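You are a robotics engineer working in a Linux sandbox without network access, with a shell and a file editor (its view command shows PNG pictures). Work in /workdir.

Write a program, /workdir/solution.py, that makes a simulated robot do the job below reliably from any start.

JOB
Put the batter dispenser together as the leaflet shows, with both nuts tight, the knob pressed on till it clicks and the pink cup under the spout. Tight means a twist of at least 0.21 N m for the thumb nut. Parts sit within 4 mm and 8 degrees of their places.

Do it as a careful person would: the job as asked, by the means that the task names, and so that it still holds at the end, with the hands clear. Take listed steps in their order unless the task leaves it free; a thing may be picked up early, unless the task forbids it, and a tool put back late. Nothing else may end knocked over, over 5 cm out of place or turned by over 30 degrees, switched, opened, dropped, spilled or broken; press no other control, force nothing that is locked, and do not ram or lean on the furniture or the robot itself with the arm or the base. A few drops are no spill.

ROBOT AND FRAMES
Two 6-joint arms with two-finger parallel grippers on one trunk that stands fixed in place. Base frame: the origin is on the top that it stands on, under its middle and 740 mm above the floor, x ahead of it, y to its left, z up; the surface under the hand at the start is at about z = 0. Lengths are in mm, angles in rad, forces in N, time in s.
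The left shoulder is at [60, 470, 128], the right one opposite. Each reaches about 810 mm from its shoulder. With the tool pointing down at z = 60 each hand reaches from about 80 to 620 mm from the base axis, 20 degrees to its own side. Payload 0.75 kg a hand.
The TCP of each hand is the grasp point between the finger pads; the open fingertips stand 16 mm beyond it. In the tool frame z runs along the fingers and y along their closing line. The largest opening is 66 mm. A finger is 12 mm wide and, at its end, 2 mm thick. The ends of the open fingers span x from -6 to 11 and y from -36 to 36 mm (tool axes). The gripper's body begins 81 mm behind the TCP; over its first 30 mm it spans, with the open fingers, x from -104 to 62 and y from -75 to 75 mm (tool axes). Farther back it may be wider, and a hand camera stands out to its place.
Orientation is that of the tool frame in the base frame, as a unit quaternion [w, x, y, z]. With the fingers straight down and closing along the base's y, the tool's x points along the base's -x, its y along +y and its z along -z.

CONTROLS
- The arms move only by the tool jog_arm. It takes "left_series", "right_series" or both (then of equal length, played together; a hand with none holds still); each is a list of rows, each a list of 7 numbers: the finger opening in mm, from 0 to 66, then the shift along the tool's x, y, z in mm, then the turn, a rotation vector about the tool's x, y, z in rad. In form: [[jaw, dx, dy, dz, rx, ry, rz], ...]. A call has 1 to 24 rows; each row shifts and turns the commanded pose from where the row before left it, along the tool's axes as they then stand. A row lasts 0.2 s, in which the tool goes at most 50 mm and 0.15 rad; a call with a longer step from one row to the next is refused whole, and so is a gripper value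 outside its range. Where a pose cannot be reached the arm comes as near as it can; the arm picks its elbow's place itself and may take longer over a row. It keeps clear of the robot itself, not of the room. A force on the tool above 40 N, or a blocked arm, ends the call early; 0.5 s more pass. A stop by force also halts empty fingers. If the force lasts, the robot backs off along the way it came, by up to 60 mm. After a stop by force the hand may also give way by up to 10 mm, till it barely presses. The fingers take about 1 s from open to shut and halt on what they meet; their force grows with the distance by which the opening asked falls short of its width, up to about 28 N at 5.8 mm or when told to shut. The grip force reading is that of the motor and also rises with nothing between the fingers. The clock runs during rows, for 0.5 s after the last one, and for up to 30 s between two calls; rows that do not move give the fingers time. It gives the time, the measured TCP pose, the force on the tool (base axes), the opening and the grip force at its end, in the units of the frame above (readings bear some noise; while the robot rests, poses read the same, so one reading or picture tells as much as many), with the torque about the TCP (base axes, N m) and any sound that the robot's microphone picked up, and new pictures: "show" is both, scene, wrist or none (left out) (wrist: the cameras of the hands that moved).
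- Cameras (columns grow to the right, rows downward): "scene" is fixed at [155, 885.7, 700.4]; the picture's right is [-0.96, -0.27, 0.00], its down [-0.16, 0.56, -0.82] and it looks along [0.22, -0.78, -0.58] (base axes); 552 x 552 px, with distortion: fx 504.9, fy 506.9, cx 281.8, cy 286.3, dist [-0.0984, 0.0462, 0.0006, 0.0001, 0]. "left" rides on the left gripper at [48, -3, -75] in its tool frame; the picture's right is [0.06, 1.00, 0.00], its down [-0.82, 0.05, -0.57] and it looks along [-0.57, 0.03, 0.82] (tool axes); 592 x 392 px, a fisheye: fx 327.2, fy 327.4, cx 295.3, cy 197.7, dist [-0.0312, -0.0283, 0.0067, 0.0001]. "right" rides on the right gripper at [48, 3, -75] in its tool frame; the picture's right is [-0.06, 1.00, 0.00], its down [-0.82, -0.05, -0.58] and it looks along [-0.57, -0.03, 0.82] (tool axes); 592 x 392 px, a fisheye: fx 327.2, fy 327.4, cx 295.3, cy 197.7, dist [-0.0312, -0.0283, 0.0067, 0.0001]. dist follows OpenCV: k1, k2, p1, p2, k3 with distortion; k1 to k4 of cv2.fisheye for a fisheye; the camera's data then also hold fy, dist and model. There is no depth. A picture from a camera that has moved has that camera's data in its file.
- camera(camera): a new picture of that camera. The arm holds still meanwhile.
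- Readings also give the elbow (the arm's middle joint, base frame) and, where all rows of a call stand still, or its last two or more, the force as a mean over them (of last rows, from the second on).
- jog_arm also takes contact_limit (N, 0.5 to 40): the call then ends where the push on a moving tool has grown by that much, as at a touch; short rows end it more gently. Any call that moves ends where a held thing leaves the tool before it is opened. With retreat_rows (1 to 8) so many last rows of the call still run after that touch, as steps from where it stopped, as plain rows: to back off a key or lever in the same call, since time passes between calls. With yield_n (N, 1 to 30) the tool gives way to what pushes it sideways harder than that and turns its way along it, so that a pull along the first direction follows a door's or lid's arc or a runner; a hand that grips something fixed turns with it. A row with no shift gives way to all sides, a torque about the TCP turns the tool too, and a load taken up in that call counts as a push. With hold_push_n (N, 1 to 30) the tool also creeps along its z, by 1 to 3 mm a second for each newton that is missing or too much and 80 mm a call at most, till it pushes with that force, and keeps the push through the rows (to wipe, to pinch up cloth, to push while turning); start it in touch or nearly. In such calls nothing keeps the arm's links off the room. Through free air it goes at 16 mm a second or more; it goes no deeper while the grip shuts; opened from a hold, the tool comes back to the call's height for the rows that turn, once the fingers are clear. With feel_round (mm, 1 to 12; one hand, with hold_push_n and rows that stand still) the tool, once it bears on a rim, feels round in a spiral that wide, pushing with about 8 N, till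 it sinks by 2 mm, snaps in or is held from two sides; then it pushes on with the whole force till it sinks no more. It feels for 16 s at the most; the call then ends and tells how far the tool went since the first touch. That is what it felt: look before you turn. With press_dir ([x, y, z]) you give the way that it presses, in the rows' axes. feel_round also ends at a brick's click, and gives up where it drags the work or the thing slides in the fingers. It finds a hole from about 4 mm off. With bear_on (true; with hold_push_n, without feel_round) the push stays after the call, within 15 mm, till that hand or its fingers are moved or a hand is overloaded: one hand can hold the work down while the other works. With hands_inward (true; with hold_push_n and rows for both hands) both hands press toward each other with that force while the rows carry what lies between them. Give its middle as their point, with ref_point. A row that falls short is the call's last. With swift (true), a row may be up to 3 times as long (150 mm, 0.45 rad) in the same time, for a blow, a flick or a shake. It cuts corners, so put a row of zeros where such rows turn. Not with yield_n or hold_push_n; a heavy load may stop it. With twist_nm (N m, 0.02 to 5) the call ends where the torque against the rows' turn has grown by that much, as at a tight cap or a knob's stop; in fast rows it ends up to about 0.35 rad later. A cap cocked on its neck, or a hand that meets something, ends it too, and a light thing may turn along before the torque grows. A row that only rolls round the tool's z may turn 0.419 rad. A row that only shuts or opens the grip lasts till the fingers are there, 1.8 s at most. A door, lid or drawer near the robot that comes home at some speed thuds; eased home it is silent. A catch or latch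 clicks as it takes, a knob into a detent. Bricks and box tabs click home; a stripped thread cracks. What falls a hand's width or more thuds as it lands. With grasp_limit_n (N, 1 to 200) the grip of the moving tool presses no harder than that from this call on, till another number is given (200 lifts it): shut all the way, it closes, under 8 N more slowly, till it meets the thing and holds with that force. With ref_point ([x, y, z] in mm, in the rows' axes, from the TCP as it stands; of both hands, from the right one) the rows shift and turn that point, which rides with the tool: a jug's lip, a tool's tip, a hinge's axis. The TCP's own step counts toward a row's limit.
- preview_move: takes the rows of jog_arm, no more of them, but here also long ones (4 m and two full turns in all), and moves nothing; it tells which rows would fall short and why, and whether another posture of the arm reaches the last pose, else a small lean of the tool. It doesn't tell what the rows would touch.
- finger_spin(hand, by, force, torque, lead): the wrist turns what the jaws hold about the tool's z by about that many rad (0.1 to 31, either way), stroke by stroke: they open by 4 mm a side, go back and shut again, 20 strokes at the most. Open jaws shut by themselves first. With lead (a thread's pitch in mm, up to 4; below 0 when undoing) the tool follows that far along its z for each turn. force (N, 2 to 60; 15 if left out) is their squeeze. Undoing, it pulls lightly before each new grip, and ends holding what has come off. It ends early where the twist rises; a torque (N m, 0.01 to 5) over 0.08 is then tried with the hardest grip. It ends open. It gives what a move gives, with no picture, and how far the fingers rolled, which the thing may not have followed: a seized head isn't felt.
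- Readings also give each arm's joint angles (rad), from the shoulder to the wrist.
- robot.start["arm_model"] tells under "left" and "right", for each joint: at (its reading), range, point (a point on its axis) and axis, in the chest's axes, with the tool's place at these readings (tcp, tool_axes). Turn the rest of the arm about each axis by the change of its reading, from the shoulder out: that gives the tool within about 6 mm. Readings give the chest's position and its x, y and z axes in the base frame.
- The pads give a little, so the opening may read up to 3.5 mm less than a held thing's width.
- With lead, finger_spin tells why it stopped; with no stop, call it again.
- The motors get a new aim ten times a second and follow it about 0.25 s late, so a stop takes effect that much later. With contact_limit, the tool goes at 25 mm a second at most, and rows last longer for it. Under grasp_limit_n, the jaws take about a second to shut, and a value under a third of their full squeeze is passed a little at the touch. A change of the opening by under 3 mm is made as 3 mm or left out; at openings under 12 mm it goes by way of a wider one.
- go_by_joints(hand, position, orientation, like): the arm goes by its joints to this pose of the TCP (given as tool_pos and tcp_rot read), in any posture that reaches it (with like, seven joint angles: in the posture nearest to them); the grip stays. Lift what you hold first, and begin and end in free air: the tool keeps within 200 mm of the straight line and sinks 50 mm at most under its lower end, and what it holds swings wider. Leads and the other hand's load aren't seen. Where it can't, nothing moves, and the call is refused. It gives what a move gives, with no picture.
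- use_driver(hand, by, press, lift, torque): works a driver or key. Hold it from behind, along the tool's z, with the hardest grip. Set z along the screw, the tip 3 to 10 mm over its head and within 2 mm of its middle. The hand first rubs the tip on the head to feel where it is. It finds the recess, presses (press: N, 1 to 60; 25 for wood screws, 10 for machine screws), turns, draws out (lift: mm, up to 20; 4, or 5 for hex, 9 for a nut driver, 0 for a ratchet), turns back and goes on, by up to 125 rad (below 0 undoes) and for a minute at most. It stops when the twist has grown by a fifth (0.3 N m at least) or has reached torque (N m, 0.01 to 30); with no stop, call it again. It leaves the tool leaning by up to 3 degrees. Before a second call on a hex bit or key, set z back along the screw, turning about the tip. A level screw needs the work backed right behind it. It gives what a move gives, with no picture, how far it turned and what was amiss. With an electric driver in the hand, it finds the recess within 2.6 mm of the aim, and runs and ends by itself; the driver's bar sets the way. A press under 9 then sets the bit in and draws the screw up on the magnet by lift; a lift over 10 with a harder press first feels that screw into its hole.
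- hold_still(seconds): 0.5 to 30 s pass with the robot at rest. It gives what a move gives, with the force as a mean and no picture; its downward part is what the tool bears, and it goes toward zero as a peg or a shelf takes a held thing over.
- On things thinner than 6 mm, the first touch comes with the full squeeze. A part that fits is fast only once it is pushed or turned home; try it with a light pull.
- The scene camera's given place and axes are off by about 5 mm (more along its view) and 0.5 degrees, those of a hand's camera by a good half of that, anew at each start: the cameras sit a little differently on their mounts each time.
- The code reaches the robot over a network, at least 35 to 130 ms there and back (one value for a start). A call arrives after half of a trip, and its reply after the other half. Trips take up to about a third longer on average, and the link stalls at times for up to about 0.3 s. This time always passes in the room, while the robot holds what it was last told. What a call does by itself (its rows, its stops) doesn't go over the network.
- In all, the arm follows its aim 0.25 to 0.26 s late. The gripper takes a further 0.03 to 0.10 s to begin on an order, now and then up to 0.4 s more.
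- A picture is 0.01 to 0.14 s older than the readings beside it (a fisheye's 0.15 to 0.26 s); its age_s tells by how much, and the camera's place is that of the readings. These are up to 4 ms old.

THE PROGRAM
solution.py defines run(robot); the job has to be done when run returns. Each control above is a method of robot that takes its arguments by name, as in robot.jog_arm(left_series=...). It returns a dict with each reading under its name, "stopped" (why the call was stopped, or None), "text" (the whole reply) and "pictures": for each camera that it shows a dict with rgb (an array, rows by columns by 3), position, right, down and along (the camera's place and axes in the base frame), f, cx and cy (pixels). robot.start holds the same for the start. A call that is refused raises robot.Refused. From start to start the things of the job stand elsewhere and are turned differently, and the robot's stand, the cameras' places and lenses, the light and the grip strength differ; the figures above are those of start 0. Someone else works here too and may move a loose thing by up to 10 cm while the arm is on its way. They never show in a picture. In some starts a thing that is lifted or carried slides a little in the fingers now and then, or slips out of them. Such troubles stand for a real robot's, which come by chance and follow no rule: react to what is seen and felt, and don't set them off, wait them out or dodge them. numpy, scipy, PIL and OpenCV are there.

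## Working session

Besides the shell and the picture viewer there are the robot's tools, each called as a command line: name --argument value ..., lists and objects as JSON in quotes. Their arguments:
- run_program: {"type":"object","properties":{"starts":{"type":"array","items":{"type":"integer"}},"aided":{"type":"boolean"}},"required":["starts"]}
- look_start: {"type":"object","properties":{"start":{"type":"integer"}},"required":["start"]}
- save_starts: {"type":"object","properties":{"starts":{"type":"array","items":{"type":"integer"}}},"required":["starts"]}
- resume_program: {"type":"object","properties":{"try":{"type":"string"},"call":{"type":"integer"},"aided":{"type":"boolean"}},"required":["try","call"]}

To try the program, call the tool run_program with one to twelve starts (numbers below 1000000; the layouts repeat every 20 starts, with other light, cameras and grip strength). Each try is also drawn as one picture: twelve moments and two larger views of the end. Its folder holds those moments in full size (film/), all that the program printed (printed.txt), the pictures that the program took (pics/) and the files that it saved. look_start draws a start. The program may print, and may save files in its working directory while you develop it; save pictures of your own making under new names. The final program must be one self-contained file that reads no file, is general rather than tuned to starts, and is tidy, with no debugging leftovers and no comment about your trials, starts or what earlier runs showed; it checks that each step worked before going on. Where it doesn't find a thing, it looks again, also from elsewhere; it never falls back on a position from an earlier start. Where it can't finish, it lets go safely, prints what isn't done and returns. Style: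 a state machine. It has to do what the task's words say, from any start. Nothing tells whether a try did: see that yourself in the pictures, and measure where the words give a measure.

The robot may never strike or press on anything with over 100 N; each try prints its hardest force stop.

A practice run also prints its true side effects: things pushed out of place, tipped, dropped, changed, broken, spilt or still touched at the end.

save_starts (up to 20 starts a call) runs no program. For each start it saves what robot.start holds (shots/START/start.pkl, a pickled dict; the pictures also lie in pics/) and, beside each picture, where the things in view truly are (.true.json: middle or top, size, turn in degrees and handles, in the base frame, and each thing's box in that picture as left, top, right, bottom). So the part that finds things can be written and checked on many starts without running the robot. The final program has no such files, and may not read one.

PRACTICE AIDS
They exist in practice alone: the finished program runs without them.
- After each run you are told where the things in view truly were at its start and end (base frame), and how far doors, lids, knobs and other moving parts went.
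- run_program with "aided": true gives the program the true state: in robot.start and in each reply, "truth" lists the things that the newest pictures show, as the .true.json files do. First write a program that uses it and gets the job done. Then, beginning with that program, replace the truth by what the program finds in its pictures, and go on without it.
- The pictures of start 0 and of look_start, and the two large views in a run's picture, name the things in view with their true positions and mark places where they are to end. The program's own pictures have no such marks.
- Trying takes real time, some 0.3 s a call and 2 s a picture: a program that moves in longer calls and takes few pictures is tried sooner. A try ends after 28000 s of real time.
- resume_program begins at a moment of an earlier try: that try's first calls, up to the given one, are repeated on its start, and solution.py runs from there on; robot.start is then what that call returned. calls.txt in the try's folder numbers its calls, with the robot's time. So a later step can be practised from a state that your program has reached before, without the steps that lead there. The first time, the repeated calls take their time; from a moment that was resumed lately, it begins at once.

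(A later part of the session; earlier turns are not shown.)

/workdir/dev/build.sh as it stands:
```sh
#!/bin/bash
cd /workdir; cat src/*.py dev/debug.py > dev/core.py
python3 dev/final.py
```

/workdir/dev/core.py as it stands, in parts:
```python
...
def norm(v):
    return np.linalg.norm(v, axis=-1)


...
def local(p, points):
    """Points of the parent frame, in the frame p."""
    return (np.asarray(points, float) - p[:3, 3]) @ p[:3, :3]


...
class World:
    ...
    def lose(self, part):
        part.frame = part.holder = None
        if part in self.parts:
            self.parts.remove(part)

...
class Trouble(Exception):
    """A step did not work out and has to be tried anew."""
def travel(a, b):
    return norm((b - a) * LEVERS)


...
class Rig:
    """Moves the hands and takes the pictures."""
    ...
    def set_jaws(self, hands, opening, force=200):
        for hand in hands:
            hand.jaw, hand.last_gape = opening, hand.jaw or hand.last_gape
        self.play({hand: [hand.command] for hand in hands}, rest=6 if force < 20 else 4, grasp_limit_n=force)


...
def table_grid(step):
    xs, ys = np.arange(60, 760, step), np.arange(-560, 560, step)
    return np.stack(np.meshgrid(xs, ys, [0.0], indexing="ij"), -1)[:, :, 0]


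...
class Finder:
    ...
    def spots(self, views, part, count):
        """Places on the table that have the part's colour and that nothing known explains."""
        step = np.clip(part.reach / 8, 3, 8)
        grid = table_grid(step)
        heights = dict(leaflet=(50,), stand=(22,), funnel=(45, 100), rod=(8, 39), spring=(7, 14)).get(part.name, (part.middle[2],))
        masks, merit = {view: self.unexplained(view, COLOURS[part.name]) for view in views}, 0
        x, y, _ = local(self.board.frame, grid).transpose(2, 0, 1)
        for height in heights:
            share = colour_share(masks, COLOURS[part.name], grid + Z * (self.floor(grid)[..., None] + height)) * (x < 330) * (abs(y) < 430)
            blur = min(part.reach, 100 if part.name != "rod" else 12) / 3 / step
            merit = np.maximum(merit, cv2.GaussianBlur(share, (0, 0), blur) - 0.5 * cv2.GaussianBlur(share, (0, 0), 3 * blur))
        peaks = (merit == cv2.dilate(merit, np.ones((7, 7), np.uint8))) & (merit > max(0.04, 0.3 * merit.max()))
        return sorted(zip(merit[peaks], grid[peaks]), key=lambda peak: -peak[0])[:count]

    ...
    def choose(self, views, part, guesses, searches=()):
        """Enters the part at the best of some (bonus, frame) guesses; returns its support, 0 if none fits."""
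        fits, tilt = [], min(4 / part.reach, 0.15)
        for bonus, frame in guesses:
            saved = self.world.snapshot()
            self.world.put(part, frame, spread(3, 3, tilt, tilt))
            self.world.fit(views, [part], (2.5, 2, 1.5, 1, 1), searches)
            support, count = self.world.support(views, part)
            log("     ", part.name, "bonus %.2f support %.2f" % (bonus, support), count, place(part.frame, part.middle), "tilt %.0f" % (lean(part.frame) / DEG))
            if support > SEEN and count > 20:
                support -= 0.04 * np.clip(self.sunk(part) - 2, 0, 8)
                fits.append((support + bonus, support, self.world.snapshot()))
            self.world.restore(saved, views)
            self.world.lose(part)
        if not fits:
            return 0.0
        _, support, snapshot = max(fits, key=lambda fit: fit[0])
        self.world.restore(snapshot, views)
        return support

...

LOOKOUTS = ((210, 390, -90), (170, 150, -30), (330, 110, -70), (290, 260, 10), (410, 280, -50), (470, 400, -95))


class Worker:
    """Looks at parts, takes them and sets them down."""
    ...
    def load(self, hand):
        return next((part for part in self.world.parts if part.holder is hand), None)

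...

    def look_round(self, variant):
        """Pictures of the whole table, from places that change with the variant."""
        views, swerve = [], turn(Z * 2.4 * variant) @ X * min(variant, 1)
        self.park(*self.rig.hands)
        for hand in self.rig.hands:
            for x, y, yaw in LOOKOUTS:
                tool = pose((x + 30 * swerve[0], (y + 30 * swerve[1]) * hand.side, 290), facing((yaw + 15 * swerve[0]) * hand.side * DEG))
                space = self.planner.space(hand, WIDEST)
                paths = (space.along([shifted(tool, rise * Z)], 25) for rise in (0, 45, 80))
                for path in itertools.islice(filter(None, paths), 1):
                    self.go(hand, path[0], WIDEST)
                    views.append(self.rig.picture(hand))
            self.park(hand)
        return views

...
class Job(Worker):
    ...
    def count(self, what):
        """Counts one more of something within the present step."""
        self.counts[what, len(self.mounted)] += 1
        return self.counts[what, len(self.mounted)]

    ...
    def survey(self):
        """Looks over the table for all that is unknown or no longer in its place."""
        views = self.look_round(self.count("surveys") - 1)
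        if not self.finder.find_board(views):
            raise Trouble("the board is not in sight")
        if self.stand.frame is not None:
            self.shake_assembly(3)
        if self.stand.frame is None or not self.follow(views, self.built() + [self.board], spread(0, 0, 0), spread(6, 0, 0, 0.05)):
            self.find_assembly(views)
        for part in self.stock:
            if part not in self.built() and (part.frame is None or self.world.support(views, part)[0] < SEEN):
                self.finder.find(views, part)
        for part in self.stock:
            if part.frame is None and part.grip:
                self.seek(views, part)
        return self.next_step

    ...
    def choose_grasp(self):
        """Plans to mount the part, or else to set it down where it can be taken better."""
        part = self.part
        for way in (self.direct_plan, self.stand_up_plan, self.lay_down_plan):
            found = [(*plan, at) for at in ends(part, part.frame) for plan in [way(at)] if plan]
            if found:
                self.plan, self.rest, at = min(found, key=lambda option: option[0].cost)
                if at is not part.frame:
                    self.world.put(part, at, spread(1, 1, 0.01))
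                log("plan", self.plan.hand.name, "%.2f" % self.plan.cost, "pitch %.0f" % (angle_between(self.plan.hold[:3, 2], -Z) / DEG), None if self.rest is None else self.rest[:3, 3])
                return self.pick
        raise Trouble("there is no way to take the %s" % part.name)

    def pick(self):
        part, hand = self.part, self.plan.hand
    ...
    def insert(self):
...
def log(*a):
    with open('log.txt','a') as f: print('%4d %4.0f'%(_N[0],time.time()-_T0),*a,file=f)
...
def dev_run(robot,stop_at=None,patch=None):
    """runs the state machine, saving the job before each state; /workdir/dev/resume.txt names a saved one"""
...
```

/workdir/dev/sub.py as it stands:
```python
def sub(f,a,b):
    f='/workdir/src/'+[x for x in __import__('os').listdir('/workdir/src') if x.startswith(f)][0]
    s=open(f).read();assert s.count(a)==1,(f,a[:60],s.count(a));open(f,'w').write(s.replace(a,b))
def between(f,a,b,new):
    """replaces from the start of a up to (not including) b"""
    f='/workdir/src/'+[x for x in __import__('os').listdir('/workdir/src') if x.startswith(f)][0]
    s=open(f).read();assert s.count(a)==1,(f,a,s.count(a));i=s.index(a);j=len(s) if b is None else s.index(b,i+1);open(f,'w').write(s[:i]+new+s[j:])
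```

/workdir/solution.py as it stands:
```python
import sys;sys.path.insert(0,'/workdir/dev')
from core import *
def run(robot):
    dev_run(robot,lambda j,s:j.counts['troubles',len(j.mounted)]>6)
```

View /workdir/view/a.jpg

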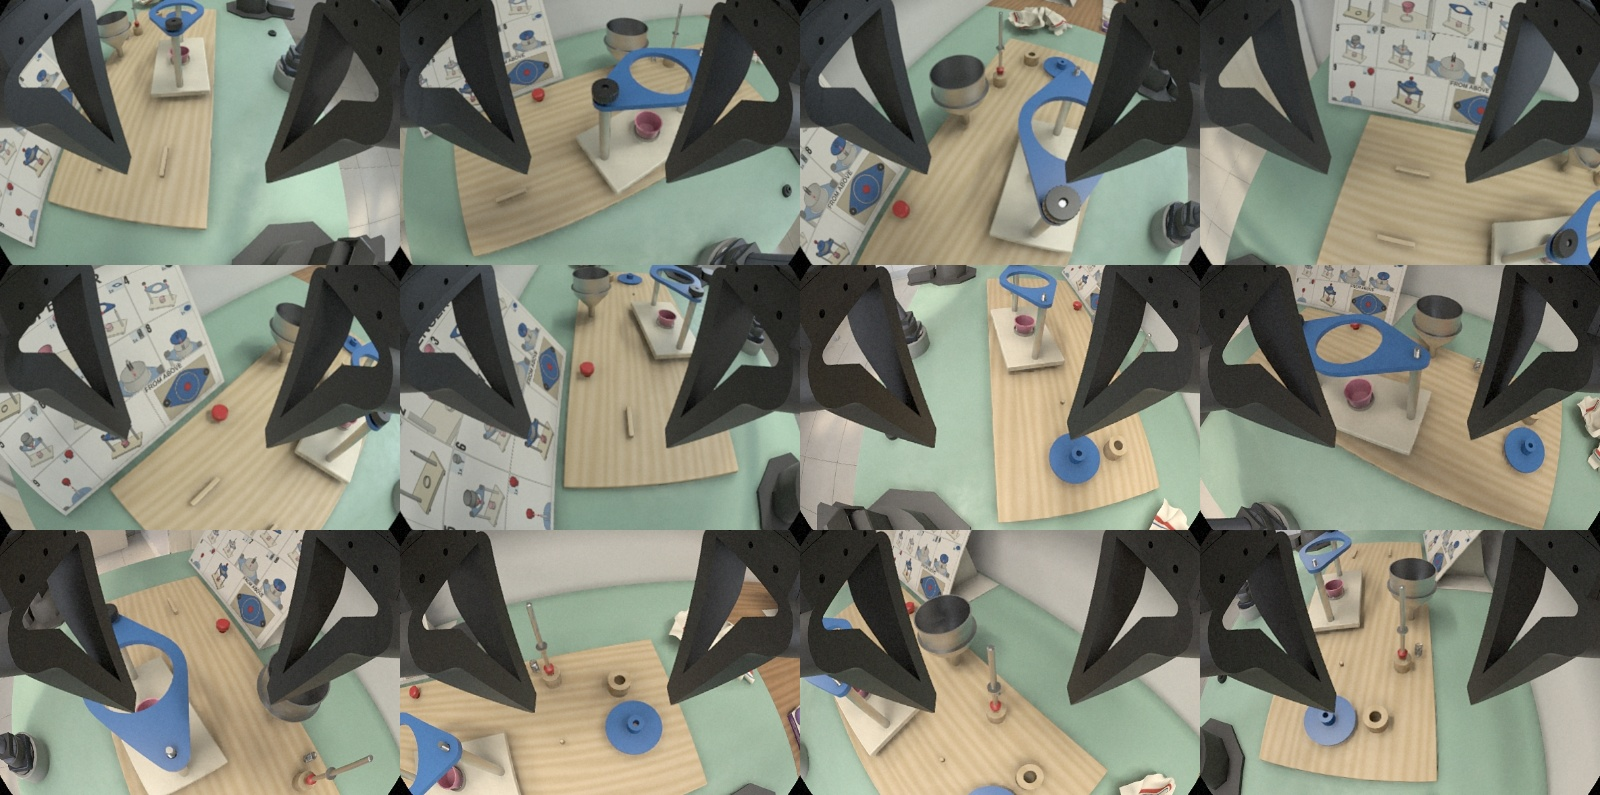

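```bash
cd /workdir; cat > /tmp/e4.py <<'E'
exec(open('/workdir/dev/sub.py').read())
sub('86','''LOOKOUTS = ((210, 390, -90), (170, 150, -30), (330, 110, -70), (290, 260, 10), (410, 280, -50), (470, 400, -95))
''','''# The left hand's places (x, y, heading in degrees) for looking over the board, and over the rest of the table.
LOOKOUTS = ((210, 390, -90), (170, 150, -30), (330, 110, -70), (290, 260, 10), (410, 280, -50), (470, 400, -95))
FURTHER_LOOKOUTS = ((470, 170, -10), (300, 330, 60), (200, 260, -150), (110, 270, -100))
''')
sub('86','''    def look_round(self, variant):
        """Pictures of the whole table, from places that change with the variant."""''','''    def look_round(self, lookouts, variant):
        """Pictures of the table, from places that change with the variant."""''')
sub('86','in LOOKOUTS:','in lookouts:')
sub('90','''        views = self.look_round(self.count("surveys") - 1)
''','''        lost = self.board.frame is not None and any(part.frame is None for part in self.stock)
        views = self.look_round(LOOKOUTS + FURTHER_LOOKOUTS * lost, self.count("surveys") - 1)
''')
sub('90','''        raise Trouble("there is no way to take the %s" % part.name)

    def pick''','''        self.world.lose(part)
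        raise Trouble("there is no way to take the %s" % part.name)

    def pick''')
sub('78','np.arange(60, 760, step)','np.arange(-116, 760, step)')
sub('78','''        x, y, _ = local(self.board.frame, grid).transpose(2, 0, 1)
''','''        x, y, _ = local(self.board.frame, grid).transpose(2, 0, 1)
        open_table = (x < 330) & (y > -430) & (norm(grid) > 75) & (norm(abs(grid - 60 * X) - 470 * Y) > 125)
''')
sub('78',' * (x < 330) * (abs(y) < 430)',' * open_table')
E
python3 /tmp/e4.py; cat >> dev/debug.py <<'E'

# ---- own drops, to test the recovery
DROP={}
_jog=Rig.jog
def _dropjog(s,series,**o):
    h=DROP.get('hand')
    if h in series:
        rows=np.array(series[h]);rows[max(DROP['left'],0):,0]=DROP['open'];DROP['left']-=len(rows);series={**series,h:rows}
    return _jog(s,series,**o)
Rig.jog=_dropjog
_go=Worker.go
def _dropgo(s,hand,goal,jaw=None):
    part=s.load(hand);k=len(getattr(s,'mounted',()))
    if part and k in DROP.get('steps',()) and s.stand_ready and travel(hand.joints,goal)>80:
        DROP['steps'].remove(k);n=max(travel(hand.joints,goal)/35,4)
        DROP.update(hand=hand,left=int(DROP['dice'].uniform(0,1.1)*n),open=min(66,hand.opening+14));log('DROP',part.name,DROP['left'],'of',int(n))
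        try: _go(s,hand,goal,jaw)
        finally: DROP['hand']=None
        if hand.opening<part.grip.width+3 and part.name!='funnel': s.rig.set_jaws([hand],DROP['open'])
        s.rig.set_jaws([hand],0);raise Trouble('dropped on purpose')
    _go(s,hand,goal,jaw)
Worker.go=_dropgo
def arm_drops(count):
    seed=int(os.getcwd().split('start')[-1]);DROP['dice']=np.random.default_rng(seed);DROP['steps']=set(DROP['dice'].permutation(9)[:count].tolist());log('DROPS',DROP['steps'])
E
cat > dev/stub_drop.py <<'E'
import sys;sys.path.insert(0,'/workdir/dev')
from core import *
def run(robot):
    arm_drops(4)
    dev_run(robot,lambda j,s:j.counts['troubles',len(j.mounted)]>4)
E
dev/build.sh; python3 -c "
import numpy as np
for s in range(200,224): print(s,sorted(np.random.default_rng(s).permutation(9)[:4].tolist()),end=' | ')"; grep -n "look_round\|LOOKOUTS" dev/*.py | grep -v core.py; grep -h "STRAIN" runs/046*/log.txt | wc -l;  grep -h "STRAIN" runs/046*/log.txt | head -30; grep -h "twists" runs/046*/log.txt
```

```text
unused []
undefined set()
2493 lines; longest 151
200 [2, 3, 6, 7] | 201 [2, 3, 4, 8] | 202 [0, 2, 3, 5] | 203 [0, 1, 5, 6] | 204 [1, 2, 4, 7] | 205 [2, 5, 6, 7] | 206 [2, 5, 7, 8] | 207 [1, 2, 3, 5] | 208 [0, 3, 4, 8] | 209 [0, 3, 5, 8] | 210 [1, 2, 4, 5] | 211 [5, 6, 7, 8] | 212 [1, 3, 5, 6] | 213 [0, 2, 3, 4] | 214 [2, 3, 4, 5] | 215 [0, 5, 7, 8] | 216 [1, 3, 4, 7] | 217 [2, 3, 5, 8] | 218 [0, 1, 4, 5] | 219 [4, 5, 6, 8] | 220 [0, 1, 2, 8] | 221 [0, 2, 4, 8] | 222 [4, 5, 7, 8] | 223 [2, 3, 5, 8] | 18
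 330  514      STRAIN [-4.6  0.7 -0.1] 4 4
  66  198      STRAIN [ 7.6  4.8 -8.3] 4 4
 136  294      STRAIN [ 5.3  1.6 -2.1] 4 4
 262  427      STRAIN [-3.1  0.1 -3.9] 9 10
  51  182      STRAIN [ 7.1 -2.9 -1.1] 4 4
 172  317      STRAIN [-1.1 -1.7 -4.2] 10 10
 746 1020      STRAIN [ 0.8 -1.2  5.3] 10 10
 611  886      STRAIN [-0.3 -3.6 -6.4] 4 4
 797 1104      STRAIN [-2.4  2.3  8. ] 10 10
 798 1105      STRAIN [-5.4  1.7  4.2] 9 10
 799 1106      STRAIN [-3.   0.8  3.5] 8 10
 800 1107      STRAIN [-4.4  1.4  3.8] 7 10
 175  308      STRAIN [ 0.4  2.7 -6. ] 8 10
 207  342      STRAIN [-2.2  4.2 -3.4] 2 4
 387  561      STRAIN [-0.7  2.5 -4.2] 7 8
  50  177      STRAIN [ 6.4  2.1 -0.6] 4 4
 177  311      STRAIN [-0.6  1.5 -4.7] 8 10
 208  344      STRAIN [-0.5  4.4 -3. ] 2 4
 441  660    twists [10. 16. 16. 21. 27. 33. 34.]
 645  934    twists [10. 16. 16. 20. 16. 13. 19. 21. 30. 31. 35.]
 323  511    twists [10. 11. 15. 21. 21. 23. 17. 12.  9. 16. 17. 27. 31. 37.]
 522  775    twists [10.  8. 14. 17. 20. 22. 25. 30. 34. 34.]
 459  688    twists [10.  4. -1. -0. -3.  1. -1. -1.  2.  1.  3. -1.  4. -3.  0.  4.  4. 10.  8. 26. 24. 29. 31. 39.]
 686  995    twists [10. 16. 18. 19. 25. 28. 28. 34. 34.]
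 408  607    twists [10.  4. 16. 16.  9. 13. 17. 18. 23. 29. 27. 31. 35.]
 623  884    twists [10.  0. -2. 11.  5. 13.  8. 24. 25. 28. 37. 34.]
 385  596    twists [10. -2. -0. -0.  2.  2.  4.  3. -2.  1.  2.  2. -1.  4. -0.  9.  5. 14. 20. 27. 24. 33. 36. 44.]
 600  873    twists [10. 10. 12. 10. 15.  7. 22. 22. 27. 29. 25. 39. 41.]
 373  563    twists [10. -0.  0. -3.  0. -0. -0. -3. -1.  1. -1. -1.  1.  2. 11.  8. 12. 14. 12. 13. 17. 23. 26. 30. 29. 27. 22. 18. 10. 14.]
 389  580    twists [10. 17. 11. 18. 20. 33. 37. 41.]
 586  835    twists [10. 12. 14. 14. 22. 26. 29. 36. 36.]
 409  589    twists [10.  2. -1. -1.  1.  3.  7. 14. 13. 13. 10. 18. 18. 20. 28. 29. 35. 39.]
 585  809    twists [10. 10. 18. 17. 26. 24. 29. 37. 39.]
 373  573    twists [10. 22. 23. 28. 31. 31. 25. 24. 20. 16. 12. 26. 37. 36.]
```

```bash
cd /workdir; cp dev/stub_drop.py solution.py
```

```text
(no output)
```

run_program --starts '[200,201,202,203,204,205,206,211]' --aided true

```text
start 200: the program ran to its end; ended at 1954 s after 1030 calls; force stops 0; side effects: none; picture: runs/047_start200/film.png
truly, at the start (base frame, mm): dispenser stand middle [322.0, 4.0, 103.0], turned 93.0 degrees; small pink cup middle [471.0, -59.0, 27.0], turned 132.0 degrees; funnel yoke middle [351.0, 313.0, 28.0], turned 0.0 degrees; batter funnel middle [162.0, -200.0, 40.0], turned -90.0 degrees; valve rod middle [466.0, -157.0, 105.0], turned -90.0 degrees; valve spring middle [431.0, -118.0, 26.0], turned 123.0 degrees; funnel lid middle [264.0, -330.0, 27.0], turned -40.0 degrees; thumb nut middle [196.0, 155.0, 14.0], turned 111.0 degrees; thumb nut middle [440.0, 85.0, 21.0], turned 120.0 degrees; valve knob middle [424.0, 220.0, 25.0], turned -105.0 degrees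; dispenser board middle [366.0, 28.0, 20.0], turned -90.0 degrees; dispenser leaflet middle [646.0, 339.0, 133.0], turned -89.0 degrees
truly, at the end (base frame, mm): dispenser stand middle [325.0, 4.0, 103.0], turned 93.0 degrees; small pink cup middle [326.0, 5.0, 53.0], turned -149.0 degrees; funnel yoke middle [325.0, 4.0, 176.0], turned -87.0 degrees; batter funnel middle [325.0, 4.0, 151.0], turned 127.0 degrees; valve rod middle [325.0, 5.0, 177.0], turned -64.0 degrees; funnel lid middle [326.0, 5.0, 226.0], turned -89.0 degrees; thumb nut middle [331.0, -91.0, 188.0], turned -168.0 degrees; thumb nut middle [319.0, 99.0, 188.0], turned 99.0 degrees; valve knob middle [326.0, 5.0, 273.0], turned -148.0 degrees; steamer cloth middle [472.0, -535.0, 27.0], its own corners [[395.0, -482.0, 3.0], [361.0, -587.0, 2.0], [506.0, -607.0, 0.0], [500.0, -397.0, 47.0]], 25% lying open; dispenser leaflet middle [646.0, 339.0, 133.0], turned -89.0 degrees
Trouble in approach: dropped on purpose
Trouble in put_by: dropped on purpose
Trouble in approach: dropped on purpose
Trouble in approach: dropped on purpose
The dispenser is put together.

start 201: the program ran to its end; ended at 2494 s after 1232 calls; force stops 0; side effects: dispenser funnel on the floor; picture: runs/047_start201/film.png
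truly, at the start (base frame, mm): dispenser stand middle [523.0, -98.0, 97.0], turned -2.0 degrees; small pink cup middle [243.0, -313.0, 27.0], turned 55.0 degrees; funnel yoke middle [351.0, 213.0, 28.0], turned 0.0 degrees; batter funnel middle [486.0, -364.0, 80.0], turned 130.0 degrees; valve rod middle [466.0, -257.0, 105.0], turned -90.0 degrees; valve spring middle [339.0, -93.0, 26.0], turned 66.0 degrees; funnel lid middle [256.0, -132.0, 27.0], turned -94.0 degrees; thumb nut middle [163.0, -16.0, 9.0], turned -113.0 degrees; thumb nut middle [431.0, 7.0, 21.0], turned 170.0 degrees; valve knob middle [307.0, 104.0, 25.0], turned 103.0 degrees; dispenser board middle [366.0, -72.0, 20.0], turned -90.0 degrees; dispenser leaflet middle [638.0, 228.0, 133.0], turned -90.0 degrees
truly, at the end (base frame, mm): dispenser stand middle [362.0, -29.0, 103.0], turned -66.0 degrees; small pink cup middle [363.0, -29.0, 53.0], turned 62.0 degrees; funnel yoke middle [362.0, -29.0, 176.0], turned -67.0 degrees; batter funnel middle [-237.0, -545.0, -704.0], turned -124.0 degrees; valve rod middle [455.0, -256.0, 105.0], turned -91.0 degrees; valve spring middle [309.0, -193.0, 26.0], turned 63.0 degrees; funnel lid middle [247.0, -128.0, 27.0], turned -96.0 degrees; thumb nut middle [400.0, -116.0, 188.0], turned -171.0 degrees; thumb nut middle [324.0, 58.0, 188.0], turned -89.0 degrees; valve knob middle [301.0, 107.0, 25.0], turned 102.0 degrees; dispenser board middle [357.0, -70.0, 20.0], turned -91.0 degrees
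Trouble in ready_stand: a move was stopped: stopped in row 8 (right hand): the held thing left the tool; the commanded pose is now the measured one
Trouble in put_by: dropped on purpose
Trouble in next_step: the nut is not in sight
Trouble in approach: dropped on purpose
Trouble in approach: dropped on purpose
Trouble in search_guide: the funnel is not in sight
Trouble in search_guide: the funnel is not in sight
Trouble in search_guide: the funnel is not in sight
Trouble in search_guide: the funnel is not in sight

start 202: the program ran to its end; ended at 1500 s after 730 calls; force stops 0; side effects: none; picture: runs/047_start202/film.png
truly, at the start (base frame, mm): dispenser stand middle [282.0, 102.0, 97.0], turned 178.0 degrees; small pink cup middle [256.0, -97.0, 27.0], turned -90.0 degrees; funnel yoke middle [351.0, 363.0, 28.0], turned 0.0 degrees; batter funnel middle [489.0, -233.0, 80.0], turned 127.0 degrees; valve rod middle [466.0, -107.0, 105.0], turned -90.0 degrees; valve spring middle [517.0, -117.0, 26.0], turned 20.0 degrees; funnel lid middle [344.0, -223.0, 27.0], turned 115.0 degrees; thumb nut middle [236.0, 259.0, 21.0], turned 111.0 degrees; thumb nut middle [501.0, 245.0, 21.0], turned -72.0 degrees; valve knob middle [476.0, 157.0, 25.0], turned 36.0 degrees; dispenser board middle [366.0, 78.0, 20.0], turned -90.0 degrees; dispenser leaflet middle [638.0, 378.0, 133.0], turned -90.0 degrees
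truly, at the end (base frame, mm): dispenser stand middle [289.0, 24.0, 103.0], turned -81.0 degrees; small pink cup middle [289.0, 25.0, 53.0], turned -41.0 degrees; funnel yoke middle [289.0, 23.0, 176.0], turned -81.0 degrees; batter funnel middle [489.0, -233.0, 80.0], turned 127.0 degrees; valve rod middle [466.0, -107.0, 105.0], turned -90.0 degrees; funnel lid middle [344.0, -223.0, 27.0], turned 115.0 degrees; thumb nut middle [535.0, 373.0, 25.0], turned 10.0 degrees; thumb nut middle [274.0, 118.0, 188.0], turned -103.0 degrees; steamer cloth middle [472.0, -485.0, 27.0], its own corners [[395.0, -432.0, 3.0], [361.0, -537.0, 2.0], [506.0, -557.0, 0.0], [500.0, -347.0, 47.0]], 25% lying open; purple puto pack middle [146.0, -635.0, 23.0], turned 3.0 degrees
Trouble in approach: dropped on purpose
Trouble in approach: dropped on purpose
Trouble in choose_grasp: there is no way to take the nut
Trouble in choose_grasp: there is no way to take the nut
Trouble in choose_grasp: there is no way to take the nut
Trouble in pick: the nut is not where it was
Trouble in next_step: a move was stopped: None

start 203: the program ran to its end; ended at 1980 s after 991 calls; force stops 0; side effects: none; picture: runs/047_start203/film.png
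truly, at the start (base frame, mm): dispenser stand middle [381.0, 67.0, 103.0], turned -18.0 degrees; small pink cup middle [392.0, -125.0, 27.0], turned 101.0 degrees; funnel yoke middle [351.0, 313.0, 28.0], turned 0.0 degrees; batter funnel middle [508.0, -285.0, 80.0], turned -105.0 degrees; valve rod middle [466.0, -157.0, 105.0], turned -90.0 degrees; valve spring middle [325.0, -186.0, 26.0], turned -38.0 degrees; funnel lid middle [239.0, -280.0, 27.0], turned -175.0 degrees; thumb nut middle [196.0, 218.0, 14.0], turned 70.0 degrees; thumb nut middle [345.0, 202.0, 21.0], turned 46.0 degrees; valve knob middle [468.0, 203.0, 25.0], turned -109.0 degrees; dispenser board middle [366.0, 28.0, 20.0], turned -90.0 degrees; dispenser leaflet middle [645.0, 324.0, 133.0], turned -89.0 degrees
truly, at the end (base frame, mm): dispenser stand middle [309.0, 21.0, 103.0], turned 73.0 degrees; small pink cup middle [309.0, 21.0, 53.0], turned 117.0 degrees; funnel yoke middle [308.0, 21.0, 176.0], turned -107.0 degrees; batter funnel middle [309.0, 21.0, 151.0], turned -60.0 degrees; valve rod middle [316.0, -9.0, 198.0], turned -49.0 degrees; valve spring middle [325.0, -186.0, 26.0], turned -38.0 degrees; funnel lid middle [239.0, -280.0, 27.0], turned -175.0 degrees; thumb nut middle [337.0, 112.0, 188.0], turned -25.0 degrees; thumb nut middle [281.0, -70.0, 188.0], turned 109.0 degrees; valve knob middle [468.0, 203.0, 25.0], turned -109.0 degrees; dispenser board middle [366.0, 28.0, 20.0], turned -90.0 degrees; dispenser leaflet middle [645.0, 324.0, 133.0], turned -89.0 degrees
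Trouble in approach: dropped on purpose
Trouble in approach: dropped on purpose
Trouble in approach: dropped on purpose
Trouble in search_guide: the rod is not in sight
Trouble in search_guide: the rod is not in sight
Trouble in next_step: the rod is not in sight
Trouble in next_step: the rod is not in sight

start 204: the program ran to its end; ended at 2086 s after 1044 calls; force stops 0; side effects: none; picture: runs/047_start204/film.png
truly, at the start (base frame, mm): dispenser stand middle [458.0, 41.0, 103.0], turned -92.0 degrees; small pink cup middle [333.0, -25.0, 27.0], turned -166.0 degrees; funnel yoke middle [350.0, 313.0, 28.0], turned 0.0 degrees; batter funnel middle [465.0, -296.0, 80.0], turned -17.0 degrees; valve rod middle [464.0, -158.0, 105.0], turned -90.0 degrees; valve spring middle [361.0, -211.0, 26.0], turned 32.0 degrees; funnel lid middle [198.0, -172.0, 26.0], turned -10.0 degrees; thumb nut middle [210.0, 215.0, 21.0], turned -122.0 degrees; thumb nut middle [375.0, 212.0, 21.0], turned -105.0 degrees; valve knob middle [318.0, 128.0, 25.0], turned 10.0 degrees; dispenser board middle [365.0, 27.0, 20.0], turned -90.0 degrees; dispenser leaflet middle [638.0, 328.0, 133.0], turned -90.0 degrees
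truly, at the end (base frame, mm): dispenser stand middle [335.0, -2.0, 103.0], turned -84.0 degrees; small pink cup middle [334.0, -2.0, 53.0], turned -176.0 degrees; funnel yoke middle [335.0, -3.0, 176.0], turned -84.0 degrees; batter funnel middle [625.0, -417.0, 36.0], turned 29.0 degrees; valve rod middle [464.0, -158.0, 105.0], turned -90.0 degrees; valve spring middle [361.0, -211.0, 26.0], turned 32.0 degrees; funnel lid middle [142.0, -138.0, 15.0], turned -11.0 degrees; thumb nut middle [345.0, -96.0, 188.0], turned -177.0 degrees; thumb nut middle [325.0, 93.0, 188.0], turned -137.0 degrees; valve knob middle [291.0, 177.0, 25.0], turned 25.0 degrees; dispenser board middle [365.0, 28.0, 20.0], turned -90.0 degrees
Trouble in approach: dropped on purpose
Trouble in approach: dropped on purpose
Trouble in approach: dropped on purpose
Trouble in search_guide: the funnel is not in sight
Trouble in search_guide: the funnel is not in sight
Trouble in search_guide: the funnel is not in sight
Trouble in search_guide: the funnel is not in sight

start 205: the program ran to its end; ended at 1668 s after 865 calls; force stops 0; side effects: none; picture: runs/047_start205/film.png
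truly, at the start (base frame, mm): dispenser stand middle [281.0, -22.0, 103.0], turned -90.0 degrees; small pink cup middle [125.0, -137.0, 22.0], turned 85.0 degrees; funnel yoke middle [301.0, 263.0, 28.0], turned 0.0 degrees; batter funnel middle [312.0, -357.0, 80.0], turned -180.0 degrees; valve rod middle [416.0, -207.0, 105.0], turned -90.0 degrees; valve spring middle [376.0, -137.0, 26.0], turned 73.0 degrees; funnel lid middle [150.0, -262.0, 26.0], turned 22.0 degrees; thumb nut middle [144.0, 69.0, 11.0], turned 102.0 degrees; thumb nut middle [413.0, 28.0, 21.0], turned -93.0 degrees; valve knob middle [456.0, 83.0, 25.0], turned 18.0 degrees; dispenser board middle [316.0, -22.0, 20.0], turned -90.0 degrees; dispenser leaflet middle [599.0, 275.0, 133.0], turned -90.0 degrees
truly, at the end (base frame, mm): dispenser stand middle [285.0, -19.0, 103.0], turned -87.0 degrees; small pink cup middle [285.0, -17.0, 53.0], turned -111.0 degrees; funnel yoke middle [284.0, -18.0, 176.0], turned -87.0 degrees; batter funnel middle [285.0, -18.0, 151.0], turned -125.0 degrees; valve rod middle [324.0, -109.0, 130.0], turned -73.0 degrees; valve spring middle [376.0, -136.0, 26.0], turned 73.0 degrees; funnel lid middle [149.0, -262.0, 26.0], turned 22.0 degrees; thumb nut middle [289.0, -114.0, 188.0], turned 79.0 degrees; thumb nut middle [280.0, 76.0, 188.0], turned -162.0 degrees; valve knob middle [456.0, 84.0, 25.0], turned 18.0 degrees; dispenser board middle [316.0, -21.0, 20.0], turned -90.0 degrees; dispenser leaflet middle [599.0, 275.0, 133.0], turned -90.0 degrees
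Trouble in approach: dropped on purpose
Trouble in regrip: the nut is not seen on its stud
Trouble in approach: dropped on purpose
Trouble in search_guide: the rod is not in sight
Trouble in search_guide: the rod is not in sight
Trouble in search_guide: the rod is not in sight
Trouble in search_guide: the rod is not in sight

start 206: the program ran to its end; ended at 2415 s after 1315 calls; force stops 0; side effects: none; picture: runs/047_start206/film.png
truly, at the start (base frame, mm): dispenser stand middle [319.0, 50.0, 103.0], turned 12.0 degrees; small pink cup middle [303.0, -168.0, 27.0], turned 78.0 degrees; funnel yoke middle [351.0, 313.0, 28.0], turned 0.0 degrees; batter funnel middle [431.0, -323.0, 80.0], turned 96.0 degrees; valve rod middle [466.0, -157.0, 105.0], turned -90.0 degrees; valve spring middle [232.0, -98.0, 26.0], turned 164.0 degrees; funnel lid middle [220.0, -314.0, 27.0], turned 121.0 degrees; thumb nut middle [164.0, 225.0, 9.0], turned 115.0 degrees; thumb nut middle [435.0, 213.0, 21.0], turned 11.0 degrees; valve knob middle [509.0, 201.0, 25.0], turned 94.0 degrees; dispenser board middle [366.0, 28.0, 20.0], turned -90.0 degrees; dispenser leaflet middle [638.0, 328.0, 133.0], turned -90.0 degrees
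truly, at the end (base frame, mm): dispenser stand middle [357.0, 17.0, 103.0], turned 92.0 degrees; small pink cup middle [356.0, 16.0, 53.0], turned 94.0 degrees; funnel yoke middle [357.0, 16.0, 176.0], turned -87.0 degrees; batter funnel middle [357.0, 17.0, 151.0], turned 116.0 degrees; valve rod middle [357.0, 18.0, 177.0], turned -75.0 degrees; funnel lid middle [357.0, 18.0, 226.0], turned -169.0 degrees; thumb nut middle [361.0, -78.0, 188.0], turned 53.0 degrees; thumb nut middle [353.0, 112.0, 188.0], turned -44.0 degrees; valve knob middle [357.0, 19.0, 273.0], turned -105.0 degrees; steamer cloth middle [473.0, -535.0, 27.0], its own corners [[395.0, -482.0, 3.0], [362.0, -587.0, 2.0], [506.0, -606.0, 0.0], [500.0, -397.0, 47.0]], 25% lying open; dispenser leaflet middle [638.0, 328.0, 133.0], turned -90.0 degrees
Trouble in approach: dropped on purpose
Trouble in approach: the funnel has slipped
Trouble in insert: the funnel has slipped
Trouble in approach: dropped on purpose
Trouble in pick: the spring is not where it was
Trouble in insert: the spring does not go on
Trouble in approach: dropped on purpose
Trouble in approach: dropped on purpose
The dispenser is put together.

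start 211: the program ran to its end; ended at 2101 s after 1123 calls; force stops 0; side effects: none; picture: runs/047_start211/film.png
truly, at the start (base frame, mm): dispenser stand middle [283.0, -18.0, 103.0], turned -102.0 degrees; small pink cup middle [210.0, -192.0, 27.0], turned 66.0 degrees; funnel yoke middle [351.0, 313.0, 28.0], turned 0.0 degrees; batter funnel middle [417.0, -310.0, 80.0], turned -23.0 degrees; valve rod middle [466.0, -157.0, 105.0], turned -90.0 degrees; valve spring middle [541.0, 25.0, 7.0], turned -91.0 degrees; funnel lid middle [215.0, -322.0, 27.0], turned -14.0 degrees; thumb nut middle [179.0, 180.0, 9.0], turned -87.0 degrees; thumb nut middle [443.0, 93.0, 21.0], turned 144.0 degrees; valve knob middle [301.0, 208.0, 25.0], turned 144.0 degrees; dispenser board middle [366.0, 28.0, 20.0], turned -90.0 degrees; dispenser leaflet middle [643.0, 325.0, 133.0], turned -91.0 degrees
truly, at the end (base frame, mm): dispenser stand middle [284.0, -18.0, 103.0], turned -102.0 degrees; small pink cup middle [284.0, -18.0, 53.0], turned 18.0 degrees; funnel yoke middle [283.0, -19.0, 176.0], turned -102.0 degrees; batter funnel middle [284.0, -18.0, 151.0], turned 1.0 degrees; valve rod middle [284.0, -19.0, 177.0], turned 48.0 degrees; funnel lid middle [284.0, -19.0, 226.0], turned -58.0 degrees; thumb nut middle [264.0, -111.0, 188.0], turned 14.0 degrees; thumb nut middle [303.0, 75.0, 188.0], turned 97.0 degrees; valve knob middle [284.0, -20.0, 273.0], turned 91.0 degrees; steamer cloth middle [472.0, -535.0, 27.0], its own corners [[395.0, -482.0, 3.0], [361.0, -587.0, 2.0], [506.0, -607.0, 0.0], [500.0, -397.0, 47.0]], 25% lying open; dispenser leaflet middle [643.0, 325.0, 133.0], turned -91.0 degrees
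Trouble in next_step: the nut is not in sight
Trouble in approach: the funnel has slipped
Trouble in approach: dropped on purpose
Trouble in put_by: dropped on purpose
Trouble in approach: dropped on purpose
Trouble in approach: dropped on purpose
The dispenser is put together.
```

```bash
cd /workdir; python3 - <<'E'
import cv2,numpy as np
ims=[cv2.imread('/workdir/runs/047_start%d/film.png'%s)[600:1000,120:520] for s in (202,203,204,205)]
ims=[cv2.resize(i,None,fx=2,fy=2,interpolation=cv2.INTER_CUBIC) for i in ims]
cv2.imwrite('/workdir/view/a.jpg',np.vstack([np.hstack(ims[:2]),np.hstack(ims[2:])]),[1,88])
E
ls runs/047_start203/film; for s in 206 211; do grep -B14 -A14 "TROUBLE the funnel has slipped" runs/047_start$s/log.txt | cut -c1-150; done
```

```text
00_0s.png
01_51s.png
02_118s.png
03_191s.png
04_308s.png
05_490s.png
06_686s.png
07_943s.png
08_1163s.png
09_1431s.png
10_1683s.png
11_1980s.png
 679  932       funnel bonus 0.00 support 0.75 1257 [ 430.1 -325.2   81.8] tilt 1
 679  932 STATE assess the funnel in the yoke
 679  932 STATE choose_grasp the funnel in the yoke
 679  933 plan right 0.32 pitch 30 None
 679  933 STATE pick the funnel in the yoke
 681  937    follow funnel 5 0.8 333 [80.]
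 686  940    follow funnel 5 0.75 410 [75.]
 694  944    grip opening 3.1
 696  946    follow funnel 5 0.33 381 [33.]
 696  946    follow funnel 24 0.56 397 [56.]
 696  946    in hand [ 61.6  43.5 114.8] [  76.7 -133.5  -19.7] deg
 696  946 STATE approach the funnel in the yoke
 700  953    follow funnel 5 0.32 777 [33. 31.  0. 97.]
 700  953    follow funnel 24 0.42 771 [46. 38.  0. 98.]
 700  953 TROUBLE the funnel has slipped 
 700  953 STATE recover the funnel in the yoke
 703  957       funnel bonus -0.12 support 0.15 636 [393.7  57.6 304.7] tilt 59
 703  957       funnel bonus -0.10 support 0.19 707 [390.6  54.1 296.3] tilt 44
 703  957       funnel bonus -0.07 support 0.17 760 [385.4  41.8 276.3] tilt 38
 703  958       funnel bonus -0.05 support 0.22 805 [378.6  30.8 268.7] tilt 24
 703  958       funnel bonus -0.02 support 0.32 833 [370.8  24.6 264.9] tilt 10
 703  958       funnel bonus -0.00 support 0.32 865 [364.9  19.4 264.6] tilt 1
 703  958       funnel bonus -0.02 support 0.23 839 [355.7  10.5 268.2] tilt 11
 703  958       funnel bonus -0.05 support 0.20 858 [347.3   1.5 273.4] tilt 25
 703  959       funnel bonus -0.07 support 0.16 797 [337.6 -10.  277.3] tilt 36
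 703  959       funnel bonus -0.10 support 0.17 737 [329.4 -17.3 286.1] tilt 48
 703  959       funnel bonus -0.12 support 0.17 721 [322.8 -24.1 296.7] tilt 60
 703  959       funnel bonus -0.04 support 0.19 900 [349.2  21.5 280.3] tilt 19
 703  959       funnel bonus -0.02 support 0.24 886 [357.5  20.9 274.2] tilt 10
--
 760 1048    follow funnel 5 0.75 757 [71. 78.  0. 95.]
 760 1048    in hand [ 66.2  43.  112.9] [  93.3 -122.7  -25.3] deg
 761 1049    lined up [-1.3 -0.8  1.4] [-1.7 -0.9 -0.1] deg
 761 1049 STATE insert the funnel in the yoke
 764 1054    follow funnel 5 0.75 827 [74. 77. 94. 95.]
 764 1054    in hand [ 66.1  42.8 113.2] [  93.3 -122.8  -25.3] deg
 774 1063    lined up [ 0.4 -1.1 -1.1] [ 0.1 -0.4  0.4] deg
 774 1063      lower h 18.9 push 0.0 off [-0.6 -1.2] [5.1 6.7 1.2]
 775 1065      lower h 17.7 push 1.2 off [-1.5 -1.5] [-2.5 -4.4 -1.2]
 776 1066      lower h 16.7 push 2.8 off [-1.1 -1.8] [-4.4 -9.   1.2]
 777 1068      lower h 16.6 push 6.1 off [-0.7 -1.9] [-3.4 -6.7  4.2]
 778 1070      lower h 16.1 push 9.0 off [-1.6 -2.2] [-4.8 -7.5  4.3]
 780 1071    follow funnel 5 0.33 917 [ 40.  29. 100.  91.]
 780 1072    follow funnel 24 0.37 926 [ 40.  35. 100.  89.]
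 780 1072 TROUBLE the funnel has slipped 
 780 1072 STATE recover the funnel in the yoke
 784 1077       funnel bonus -0.12 support 0.11 760 [384.9  56.4 216.9] tilt 58
 784 1077       funnel bonus -0.10 support 0.17 830 [382.5  52.9 209.2] tilt 43
 784 1077       funnel bonus -0.07 support 0.19 711 [378.   38.9 194. ] tilt 36
 784 1078       funnel bonus -0.05 support 0.23 754 [369.7  27.7 184.6] tilt 22
 784 1078       funnel bonus -0.02 support 0.54 805 [359.8  18.8 180. ] tilt 6
 784 1078       funnel bonus -0.00 support 0.35 824 [356.9  15.2 180.5] tilt 1
 784 1078       funnel bonus -0.02 support 0.33 836 [344.9   3.9 184.4] tilt 14
 784 1078       funnel bonus -0.05 support 0.31 760 [338.4  -7.6 185.9] tilt 27
 784 1079       funnel bonus -0.07 support 0.25 768 [329.8 -13.1 198.9] tilt 38
 784 1079       funnel bonus -0.10 support 0.20 749 [320.5 -22.2 205. ] tilt 49
 784 1079       funnel bonus -0.12 support 0.20 735 [315.1 -26.6 216. ] tilt 63
 784 1079       funnel bonus -0.04 support 0.20 783 [334.6  18.5 199.5] tilt 19
 784 1079       funnel bonus -0.02 support 0.21 858 [349.   16.4 190.4] tilt 11
 541  818 STATE next_step the second nut tight
 546  825       funnel bonus 0.00 support 0.81 1283 [ 420.7 -308.7   81.2] tilt 0
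 546  825 STATE assess the funnel in the yoke
 546  825 STATE choose_grasp the funnel in the yoke
 546  825 plan right 0.19 pitch 15 None
 546  825 STATE pick the funnel in the yoke
 548  828    follow funnel 5 0.89 323 [89.]
 552  830    follow funnel 5 0.84 380 [84.]
 556  833    grip opening 2.0
 558  835    follow funnel 5 0.76 361 [76.]
 558  835    in hand [ 32.9  45.4 123.8] [  21.9 -163.8   -1.3] deg
 558  835 STATE approach the funnel in the yoke
 562  842    follow funnel 5 0.45 755 [58. 34. 91. 95.]
 562  842    follow funnel 24 0.45 761 [56. 36. 91. 95.]
 562  842 TROUBLE the funnel has slipped 
 562  842 STATE recover the funnel in the yoke
 566  846       funnel bonus -0.12 support 0.13 627 [326.4   9.2 327.3] tilt 60
 566  846       funnel bonus -0.10 support 0.16 666 [315.1   2.8 318.5] tilt 45
 566  846       funnel bonus -0.07 support 0.16 680 [307.8   1.5 311.8] tilt 35
 566  846       funnel bonus -0.05 support 0.15 790 [302.4 -10.3 297.5] tilt 24
 566  846       funnel bonus -0.02 support 0.35 828 [290.5 -19.3 291.2] tilt 10
 566  846       funnel bonus -0.00 support 0.49 836 [285.  -22.7 291.9] tilt 3
 566  847       funnel bonus -0.02 support 0.18 810 [272.8 -27.1 295.1] tilt 12
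 566  847       funnel bonus -0.05 support 0.16 820 [264.4 -31.5 300.4] tilt 24
 566  847       funnel bonus -0.07 support 0.12 779 [253.2 -41.9 303.5] tilt 35
 566  847       funnel bonus -0.10 support 0.14 603 [242.2 -46.5 313.9] tilt 47
 566  847       funnel bonus -0.12 support 0.19 710 [235.1 -49.4 325.2] tilt 59
 566  848       funnel bonus -0.04 support 0.22 871 [271.9  -9.3 311.7] tilt 22
 566  848       funnel bonus -0.02 support 0.24 833 [279.  -18.6 298.8] tilt 8
```

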